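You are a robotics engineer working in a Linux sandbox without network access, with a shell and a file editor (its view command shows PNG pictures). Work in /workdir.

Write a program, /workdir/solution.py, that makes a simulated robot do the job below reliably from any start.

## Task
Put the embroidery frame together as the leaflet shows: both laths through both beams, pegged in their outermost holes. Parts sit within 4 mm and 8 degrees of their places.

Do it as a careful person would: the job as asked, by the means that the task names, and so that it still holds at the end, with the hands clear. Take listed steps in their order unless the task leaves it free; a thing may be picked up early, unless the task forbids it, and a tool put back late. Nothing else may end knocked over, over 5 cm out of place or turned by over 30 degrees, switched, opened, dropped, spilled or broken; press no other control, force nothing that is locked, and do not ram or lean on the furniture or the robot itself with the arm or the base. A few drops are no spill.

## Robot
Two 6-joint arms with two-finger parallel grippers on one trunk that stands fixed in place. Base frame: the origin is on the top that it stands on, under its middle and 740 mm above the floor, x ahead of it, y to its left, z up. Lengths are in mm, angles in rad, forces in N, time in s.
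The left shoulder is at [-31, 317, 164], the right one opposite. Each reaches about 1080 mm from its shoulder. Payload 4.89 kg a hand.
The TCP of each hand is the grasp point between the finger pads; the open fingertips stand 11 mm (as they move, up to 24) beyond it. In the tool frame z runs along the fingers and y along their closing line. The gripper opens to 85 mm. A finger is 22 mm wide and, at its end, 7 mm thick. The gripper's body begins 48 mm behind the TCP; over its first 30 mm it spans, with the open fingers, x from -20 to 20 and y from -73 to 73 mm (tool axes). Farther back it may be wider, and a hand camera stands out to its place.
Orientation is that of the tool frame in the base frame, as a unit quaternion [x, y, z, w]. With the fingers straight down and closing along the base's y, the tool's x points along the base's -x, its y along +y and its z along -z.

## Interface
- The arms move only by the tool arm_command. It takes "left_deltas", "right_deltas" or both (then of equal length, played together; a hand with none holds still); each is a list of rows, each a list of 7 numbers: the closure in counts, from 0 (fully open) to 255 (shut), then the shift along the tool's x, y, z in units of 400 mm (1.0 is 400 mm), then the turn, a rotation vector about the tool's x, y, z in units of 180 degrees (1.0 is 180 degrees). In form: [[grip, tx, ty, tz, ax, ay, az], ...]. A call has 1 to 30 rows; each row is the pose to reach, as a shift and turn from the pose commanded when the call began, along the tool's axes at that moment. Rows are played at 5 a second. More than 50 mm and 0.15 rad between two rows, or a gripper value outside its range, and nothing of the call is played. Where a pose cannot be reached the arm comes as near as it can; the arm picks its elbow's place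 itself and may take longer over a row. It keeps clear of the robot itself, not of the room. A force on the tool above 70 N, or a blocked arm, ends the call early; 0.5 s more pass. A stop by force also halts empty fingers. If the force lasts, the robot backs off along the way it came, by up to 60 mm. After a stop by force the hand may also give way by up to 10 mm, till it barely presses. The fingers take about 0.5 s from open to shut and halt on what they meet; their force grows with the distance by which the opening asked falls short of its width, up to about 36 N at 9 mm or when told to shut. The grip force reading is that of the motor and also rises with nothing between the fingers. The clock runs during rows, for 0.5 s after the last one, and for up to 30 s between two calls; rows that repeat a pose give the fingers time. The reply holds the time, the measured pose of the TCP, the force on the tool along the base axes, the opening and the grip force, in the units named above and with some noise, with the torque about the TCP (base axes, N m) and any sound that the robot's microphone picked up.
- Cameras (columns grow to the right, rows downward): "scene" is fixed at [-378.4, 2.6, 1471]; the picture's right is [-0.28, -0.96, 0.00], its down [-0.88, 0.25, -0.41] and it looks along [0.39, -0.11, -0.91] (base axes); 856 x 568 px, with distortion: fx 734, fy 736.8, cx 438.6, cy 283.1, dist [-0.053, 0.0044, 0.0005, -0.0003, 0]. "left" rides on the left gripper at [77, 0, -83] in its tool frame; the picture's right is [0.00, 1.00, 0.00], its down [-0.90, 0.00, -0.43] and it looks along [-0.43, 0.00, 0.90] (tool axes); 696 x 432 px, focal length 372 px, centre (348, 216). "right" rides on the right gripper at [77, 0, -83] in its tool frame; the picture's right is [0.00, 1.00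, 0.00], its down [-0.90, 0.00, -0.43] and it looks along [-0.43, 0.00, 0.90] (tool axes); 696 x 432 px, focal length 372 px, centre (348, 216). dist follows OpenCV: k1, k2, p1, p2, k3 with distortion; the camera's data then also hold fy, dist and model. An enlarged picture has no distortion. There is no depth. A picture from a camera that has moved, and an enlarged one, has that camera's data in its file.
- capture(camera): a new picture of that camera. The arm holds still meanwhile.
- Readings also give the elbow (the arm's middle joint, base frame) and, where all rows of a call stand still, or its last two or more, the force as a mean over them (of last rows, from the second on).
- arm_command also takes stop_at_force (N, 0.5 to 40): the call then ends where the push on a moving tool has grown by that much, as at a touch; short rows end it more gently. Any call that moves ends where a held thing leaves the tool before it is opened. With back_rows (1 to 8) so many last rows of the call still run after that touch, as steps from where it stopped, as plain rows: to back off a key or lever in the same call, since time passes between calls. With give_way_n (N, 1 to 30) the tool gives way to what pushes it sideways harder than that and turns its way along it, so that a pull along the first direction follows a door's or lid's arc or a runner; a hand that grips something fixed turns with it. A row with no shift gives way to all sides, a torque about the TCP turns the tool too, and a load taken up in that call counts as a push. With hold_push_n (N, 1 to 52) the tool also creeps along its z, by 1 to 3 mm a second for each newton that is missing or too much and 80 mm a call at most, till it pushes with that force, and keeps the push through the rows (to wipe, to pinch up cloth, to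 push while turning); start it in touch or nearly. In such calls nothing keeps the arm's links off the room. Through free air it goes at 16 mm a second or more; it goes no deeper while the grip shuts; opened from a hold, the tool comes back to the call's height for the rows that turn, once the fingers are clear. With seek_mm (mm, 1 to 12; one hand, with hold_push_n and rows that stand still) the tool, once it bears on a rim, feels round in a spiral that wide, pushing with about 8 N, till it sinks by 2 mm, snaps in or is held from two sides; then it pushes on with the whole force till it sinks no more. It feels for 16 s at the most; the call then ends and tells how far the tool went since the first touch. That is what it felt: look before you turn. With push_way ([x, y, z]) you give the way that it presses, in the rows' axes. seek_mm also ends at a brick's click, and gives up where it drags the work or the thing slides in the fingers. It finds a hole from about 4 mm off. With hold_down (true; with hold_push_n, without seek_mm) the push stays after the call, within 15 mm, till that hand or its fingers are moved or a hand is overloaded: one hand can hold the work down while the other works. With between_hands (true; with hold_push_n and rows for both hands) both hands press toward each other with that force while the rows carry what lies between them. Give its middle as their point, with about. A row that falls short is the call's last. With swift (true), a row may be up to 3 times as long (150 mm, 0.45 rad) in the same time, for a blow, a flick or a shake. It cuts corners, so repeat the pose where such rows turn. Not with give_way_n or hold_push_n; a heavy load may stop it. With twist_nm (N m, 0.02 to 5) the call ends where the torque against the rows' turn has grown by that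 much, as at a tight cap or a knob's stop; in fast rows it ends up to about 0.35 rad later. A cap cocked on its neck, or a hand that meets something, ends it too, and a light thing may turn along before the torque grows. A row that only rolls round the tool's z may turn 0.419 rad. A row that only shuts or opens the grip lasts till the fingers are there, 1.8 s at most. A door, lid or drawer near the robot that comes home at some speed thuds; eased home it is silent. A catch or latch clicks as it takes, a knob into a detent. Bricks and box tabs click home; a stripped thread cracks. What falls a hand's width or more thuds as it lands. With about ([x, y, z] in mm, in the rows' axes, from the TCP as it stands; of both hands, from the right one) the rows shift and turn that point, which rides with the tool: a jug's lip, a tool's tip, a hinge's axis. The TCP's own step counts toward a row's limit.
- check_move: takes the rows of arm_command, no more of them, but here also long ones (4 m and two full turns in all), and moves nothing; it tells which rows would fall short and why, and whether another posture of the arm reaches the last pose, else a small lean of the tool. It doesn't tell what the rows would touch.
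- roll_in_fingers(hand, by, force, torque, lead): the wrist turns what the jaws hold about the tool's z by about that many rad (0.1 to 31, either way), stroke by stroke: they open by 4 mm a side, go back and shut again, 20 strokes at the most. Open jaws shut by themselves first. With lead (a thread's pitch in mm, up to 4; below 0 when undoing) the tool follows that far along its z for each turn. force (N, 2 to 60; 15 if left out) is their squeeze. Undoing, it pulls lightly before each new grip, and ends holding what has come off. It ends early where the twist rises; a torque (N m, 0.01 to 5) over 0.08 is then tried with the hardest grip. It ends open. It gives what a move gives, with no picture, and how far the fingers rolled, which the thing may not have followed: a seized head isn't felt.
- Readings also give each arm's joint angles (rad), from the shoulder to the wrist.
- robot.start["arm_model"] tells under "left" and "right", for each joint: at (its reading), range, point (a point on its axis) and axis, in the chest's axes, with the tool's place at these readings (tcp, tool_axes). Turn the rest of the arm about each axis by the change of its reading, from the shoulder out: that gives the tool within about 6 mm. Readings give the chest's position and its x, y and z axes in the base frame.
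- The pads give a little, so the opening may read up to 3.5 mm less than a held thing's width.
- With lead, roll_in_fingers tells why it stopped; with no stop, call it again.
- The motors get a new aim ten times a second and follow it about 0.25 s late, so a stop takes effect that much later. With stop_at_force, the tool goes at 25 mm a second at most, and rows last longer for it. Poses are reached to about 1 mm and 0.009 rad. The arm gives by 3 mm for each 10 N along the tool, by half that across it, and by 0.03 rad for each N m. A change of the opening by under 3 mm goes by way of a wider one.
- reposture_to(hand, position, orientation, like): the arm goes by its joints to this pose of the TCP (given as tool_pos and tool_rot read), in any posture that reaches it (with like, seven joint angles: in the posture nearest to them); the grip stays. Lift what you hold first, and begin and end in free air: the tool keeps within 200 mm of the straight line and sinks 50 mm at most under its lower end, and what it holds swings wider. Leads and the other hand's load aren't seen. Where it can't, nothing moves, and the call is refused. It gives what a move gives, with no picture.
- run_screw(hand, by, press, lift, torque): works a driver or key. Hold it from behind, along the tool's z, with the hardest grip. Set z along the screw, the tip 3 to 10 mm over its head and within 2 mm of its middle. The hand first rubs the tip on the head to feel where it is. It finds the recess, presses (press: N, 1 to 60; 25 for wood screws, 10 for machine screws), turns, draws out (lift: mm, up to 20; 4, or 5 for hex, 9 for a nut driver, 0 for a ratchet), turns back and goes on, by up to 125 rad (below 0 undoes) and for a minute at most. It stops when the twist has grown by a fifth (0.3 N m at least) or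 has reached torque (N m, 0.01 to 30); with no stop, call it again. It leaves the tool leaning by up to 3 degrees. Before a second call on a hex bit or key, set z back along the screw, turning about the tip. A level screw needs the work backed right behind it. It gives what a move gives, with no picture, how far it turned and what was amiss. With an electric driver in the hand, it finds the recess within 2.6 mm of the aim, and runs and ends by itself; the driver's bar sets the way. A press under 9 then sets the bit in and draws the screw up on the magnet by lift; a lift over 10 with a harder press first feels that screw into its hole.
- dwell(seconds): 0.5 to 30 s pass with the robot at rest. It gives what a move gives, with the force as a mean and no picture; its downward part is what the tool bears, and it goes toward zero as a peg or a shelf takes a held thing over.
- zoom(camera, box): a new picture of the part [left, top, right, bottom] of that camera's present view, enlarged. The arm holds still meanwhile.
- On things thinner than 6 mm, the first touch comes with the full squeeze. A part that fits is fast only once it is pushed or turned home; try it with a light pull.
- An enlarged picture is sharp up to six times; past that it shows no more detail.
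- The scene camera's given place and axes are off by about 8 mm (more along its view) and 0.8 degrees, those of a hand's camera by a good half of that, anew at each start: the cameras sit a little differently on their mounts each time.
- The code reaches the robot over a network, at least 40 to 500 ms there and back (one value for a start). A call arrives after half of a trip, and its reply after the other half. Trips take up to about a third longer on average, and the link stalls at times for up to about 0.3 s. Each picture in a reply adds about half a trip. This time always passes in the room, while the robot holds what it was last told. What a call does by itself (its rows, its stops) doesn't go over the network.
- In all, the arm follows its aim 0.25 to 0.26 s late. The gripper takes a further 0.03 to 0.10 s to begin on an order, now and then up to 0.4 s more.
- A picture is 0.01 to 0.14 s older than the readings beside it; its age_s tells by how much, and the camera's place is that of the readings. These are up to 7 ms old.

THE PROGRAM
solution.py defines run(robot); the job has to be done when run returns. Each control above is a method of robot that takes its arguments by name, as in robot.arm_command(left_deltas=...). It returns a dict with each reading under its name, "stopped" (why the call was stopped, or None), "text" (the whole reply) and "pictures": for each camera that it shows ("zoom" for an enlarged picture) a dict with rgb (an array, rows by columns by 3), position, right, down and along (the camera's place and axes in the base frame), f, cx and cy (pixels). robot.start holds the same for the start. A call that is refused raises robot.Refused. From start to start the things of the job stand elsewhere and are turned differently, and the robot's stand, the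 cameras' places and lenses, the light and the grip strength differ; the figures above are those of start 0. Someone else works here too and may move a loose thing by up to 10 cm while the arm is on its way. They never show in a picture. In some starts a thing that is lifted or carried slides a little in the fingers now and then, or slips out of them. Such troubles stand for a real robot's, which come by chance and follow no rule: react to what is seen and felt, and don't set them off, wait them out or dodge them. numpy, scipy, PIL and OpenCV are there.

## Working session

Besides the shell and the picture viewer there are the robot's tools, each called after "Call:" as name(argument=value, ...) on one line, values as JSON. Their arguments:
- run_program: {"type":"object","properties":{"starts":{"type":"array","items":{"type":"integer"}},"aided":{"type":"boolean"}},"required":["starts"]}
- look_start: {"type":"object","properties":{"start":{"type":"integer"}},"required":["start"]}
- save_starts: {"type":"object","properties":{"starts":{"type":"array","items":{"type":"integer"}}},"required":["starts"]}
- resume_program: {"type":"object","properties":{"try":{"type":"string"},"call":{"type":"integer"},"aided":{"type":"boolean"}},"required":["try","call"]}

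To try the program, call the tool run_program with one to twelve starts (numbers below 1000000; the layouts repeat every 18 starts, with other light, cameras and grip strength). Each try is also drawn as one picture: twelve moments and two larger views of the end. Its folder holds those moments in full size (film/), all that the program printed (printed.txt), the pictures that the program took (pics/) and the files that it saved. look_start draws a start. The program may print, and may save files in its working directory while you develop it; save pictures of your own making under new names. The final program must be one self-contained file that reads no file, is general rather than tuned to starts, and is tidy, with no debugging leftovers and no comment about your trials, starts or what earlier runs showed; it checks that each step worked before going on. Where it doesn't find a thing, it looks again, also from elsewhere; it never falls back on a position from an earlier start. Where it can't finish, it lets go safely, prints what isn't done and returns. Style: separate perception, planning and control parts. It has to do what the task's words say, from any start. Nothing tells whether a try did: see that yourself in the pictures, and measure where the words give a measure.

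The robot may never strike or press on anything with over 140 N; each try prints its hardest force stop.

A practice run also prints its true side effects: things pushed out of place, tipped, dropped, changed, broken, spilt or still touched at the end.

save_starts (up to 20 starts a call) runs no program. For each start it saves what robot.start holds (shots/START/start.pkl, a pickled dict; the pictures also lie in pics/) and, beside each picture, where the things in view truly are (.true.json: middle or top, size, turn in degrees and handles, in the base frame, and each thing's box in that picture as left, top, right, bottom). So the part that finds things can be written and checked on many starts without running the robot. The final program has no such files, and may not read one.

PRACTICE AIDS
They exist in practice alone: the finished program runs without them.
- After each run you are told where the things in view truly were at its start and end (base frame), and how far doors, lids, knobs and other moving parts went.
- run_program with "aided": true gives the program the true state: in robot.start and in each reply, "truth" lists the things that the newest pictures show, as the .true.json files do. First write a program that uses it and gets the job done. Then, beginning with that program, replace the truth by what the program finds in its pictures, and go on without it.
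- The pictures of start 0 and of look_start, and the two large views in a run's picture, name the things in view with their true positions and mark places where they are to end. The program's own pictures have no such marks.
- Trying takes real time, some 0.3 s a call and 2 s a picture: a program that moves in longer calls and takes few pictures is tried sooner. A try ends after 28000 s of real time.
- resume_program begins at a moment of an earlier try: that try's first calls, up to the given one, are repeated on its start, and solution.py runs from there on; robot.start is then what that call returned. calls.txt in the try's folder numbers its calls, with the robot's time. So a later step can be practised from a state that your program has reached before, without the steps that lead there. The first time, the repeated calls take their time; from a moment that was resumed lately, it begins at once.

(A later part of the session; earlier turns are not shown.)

```bash
cd /workdir && cmp solution.py dev/final_v3.py && echo same && wc -l solution.py && python -m py_compile solution.py && ls runs | tail -14 && ls runs/063_start510 && grep -nE "open\(|truth|pickle|imwrite|np\.save|start[ _]?[0-9]+" solution.py | head -20
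```

```text
same
1659 solution.py
061_start428
062_start423
063_start500
063_start501
063_start502
063_start503
063_start504
063_start505
063_start506
063_start507
063_start508
063_start509
063_start510
063_start511
calls.txt
film
film.png
pics
printed.txt
solution.py
```

```bash
cd /workdir && for d in runs/063_start*; do echo "== $d"; cat $d/printed.txt | head -20; done
```

```text
== runs/063_start500
Trouble: the right hand met something on its way down
Trouble: the left arm does not reach [-300.  250.  350.]
The frame is put together.
== runs/063_start501
Trouble: the right hand met something on its way down
The frame is put together.
== runs/063_start502
Trouble: the right hand met something on its way down
The frame is put together.
== runs/063_start503
The frame is put together.
== runs/063_start504
The frame is put together.
== runs/063_start505
Trouble: the right fingers are 0 mm apart, not 32 mm
The frame is put together.
== runs/063_start506
The frame is put together.
== runs/063_start507
The frame is put together.
== runs/063_start508
The frame is put together.
== runs/063_start509
The frame is put together.
== runs/063_start510
Trouble: stopped in row 9 (right hand): the held thing left the tool; the commanded pose is now the measured one
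The frame is put together.
== runs/063_start511
The frame is put together.
```

View /workdir/runs/063_start510/film.png

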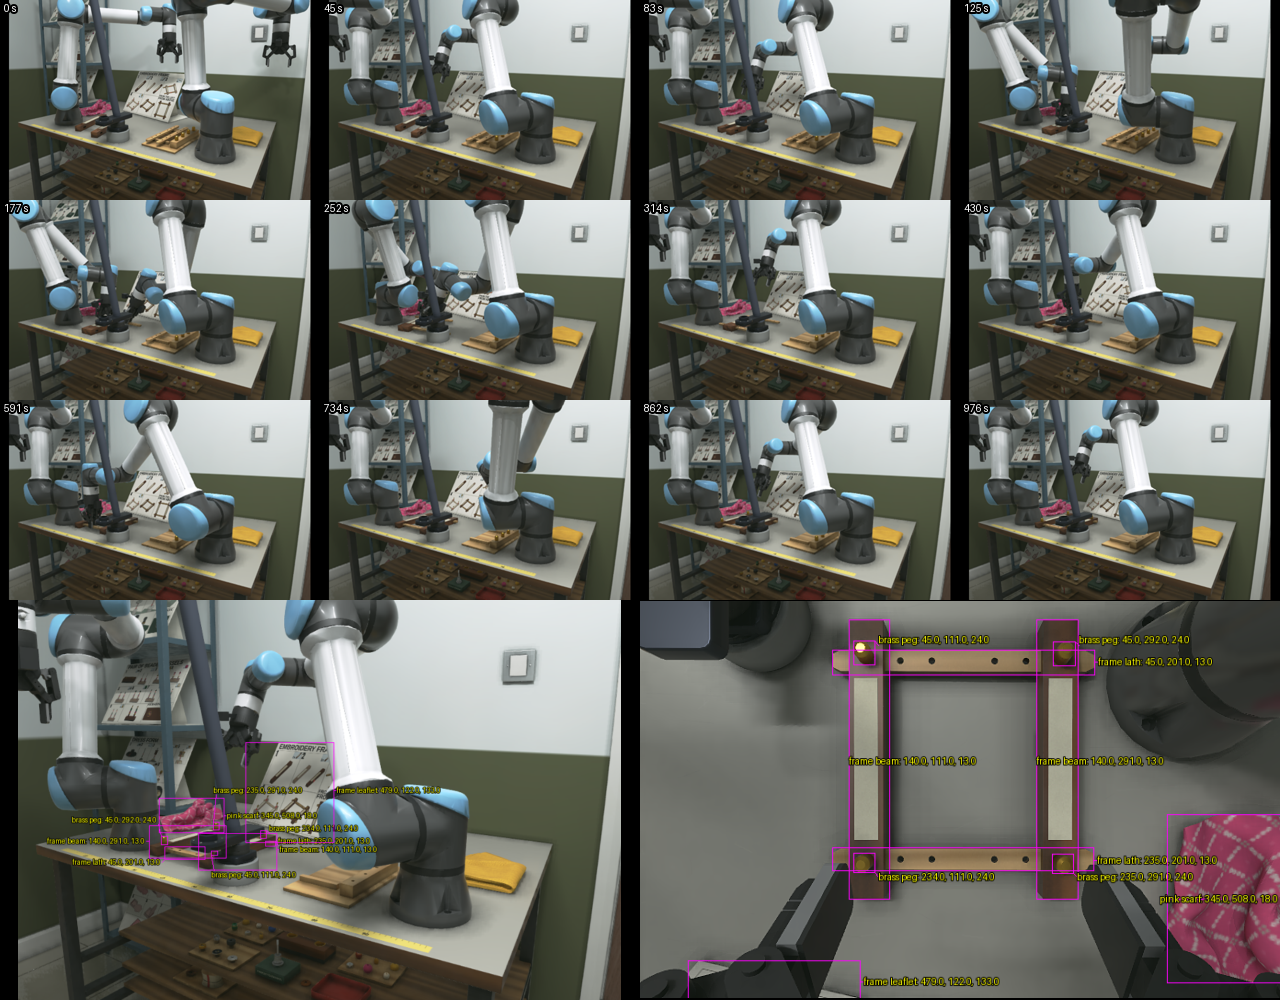

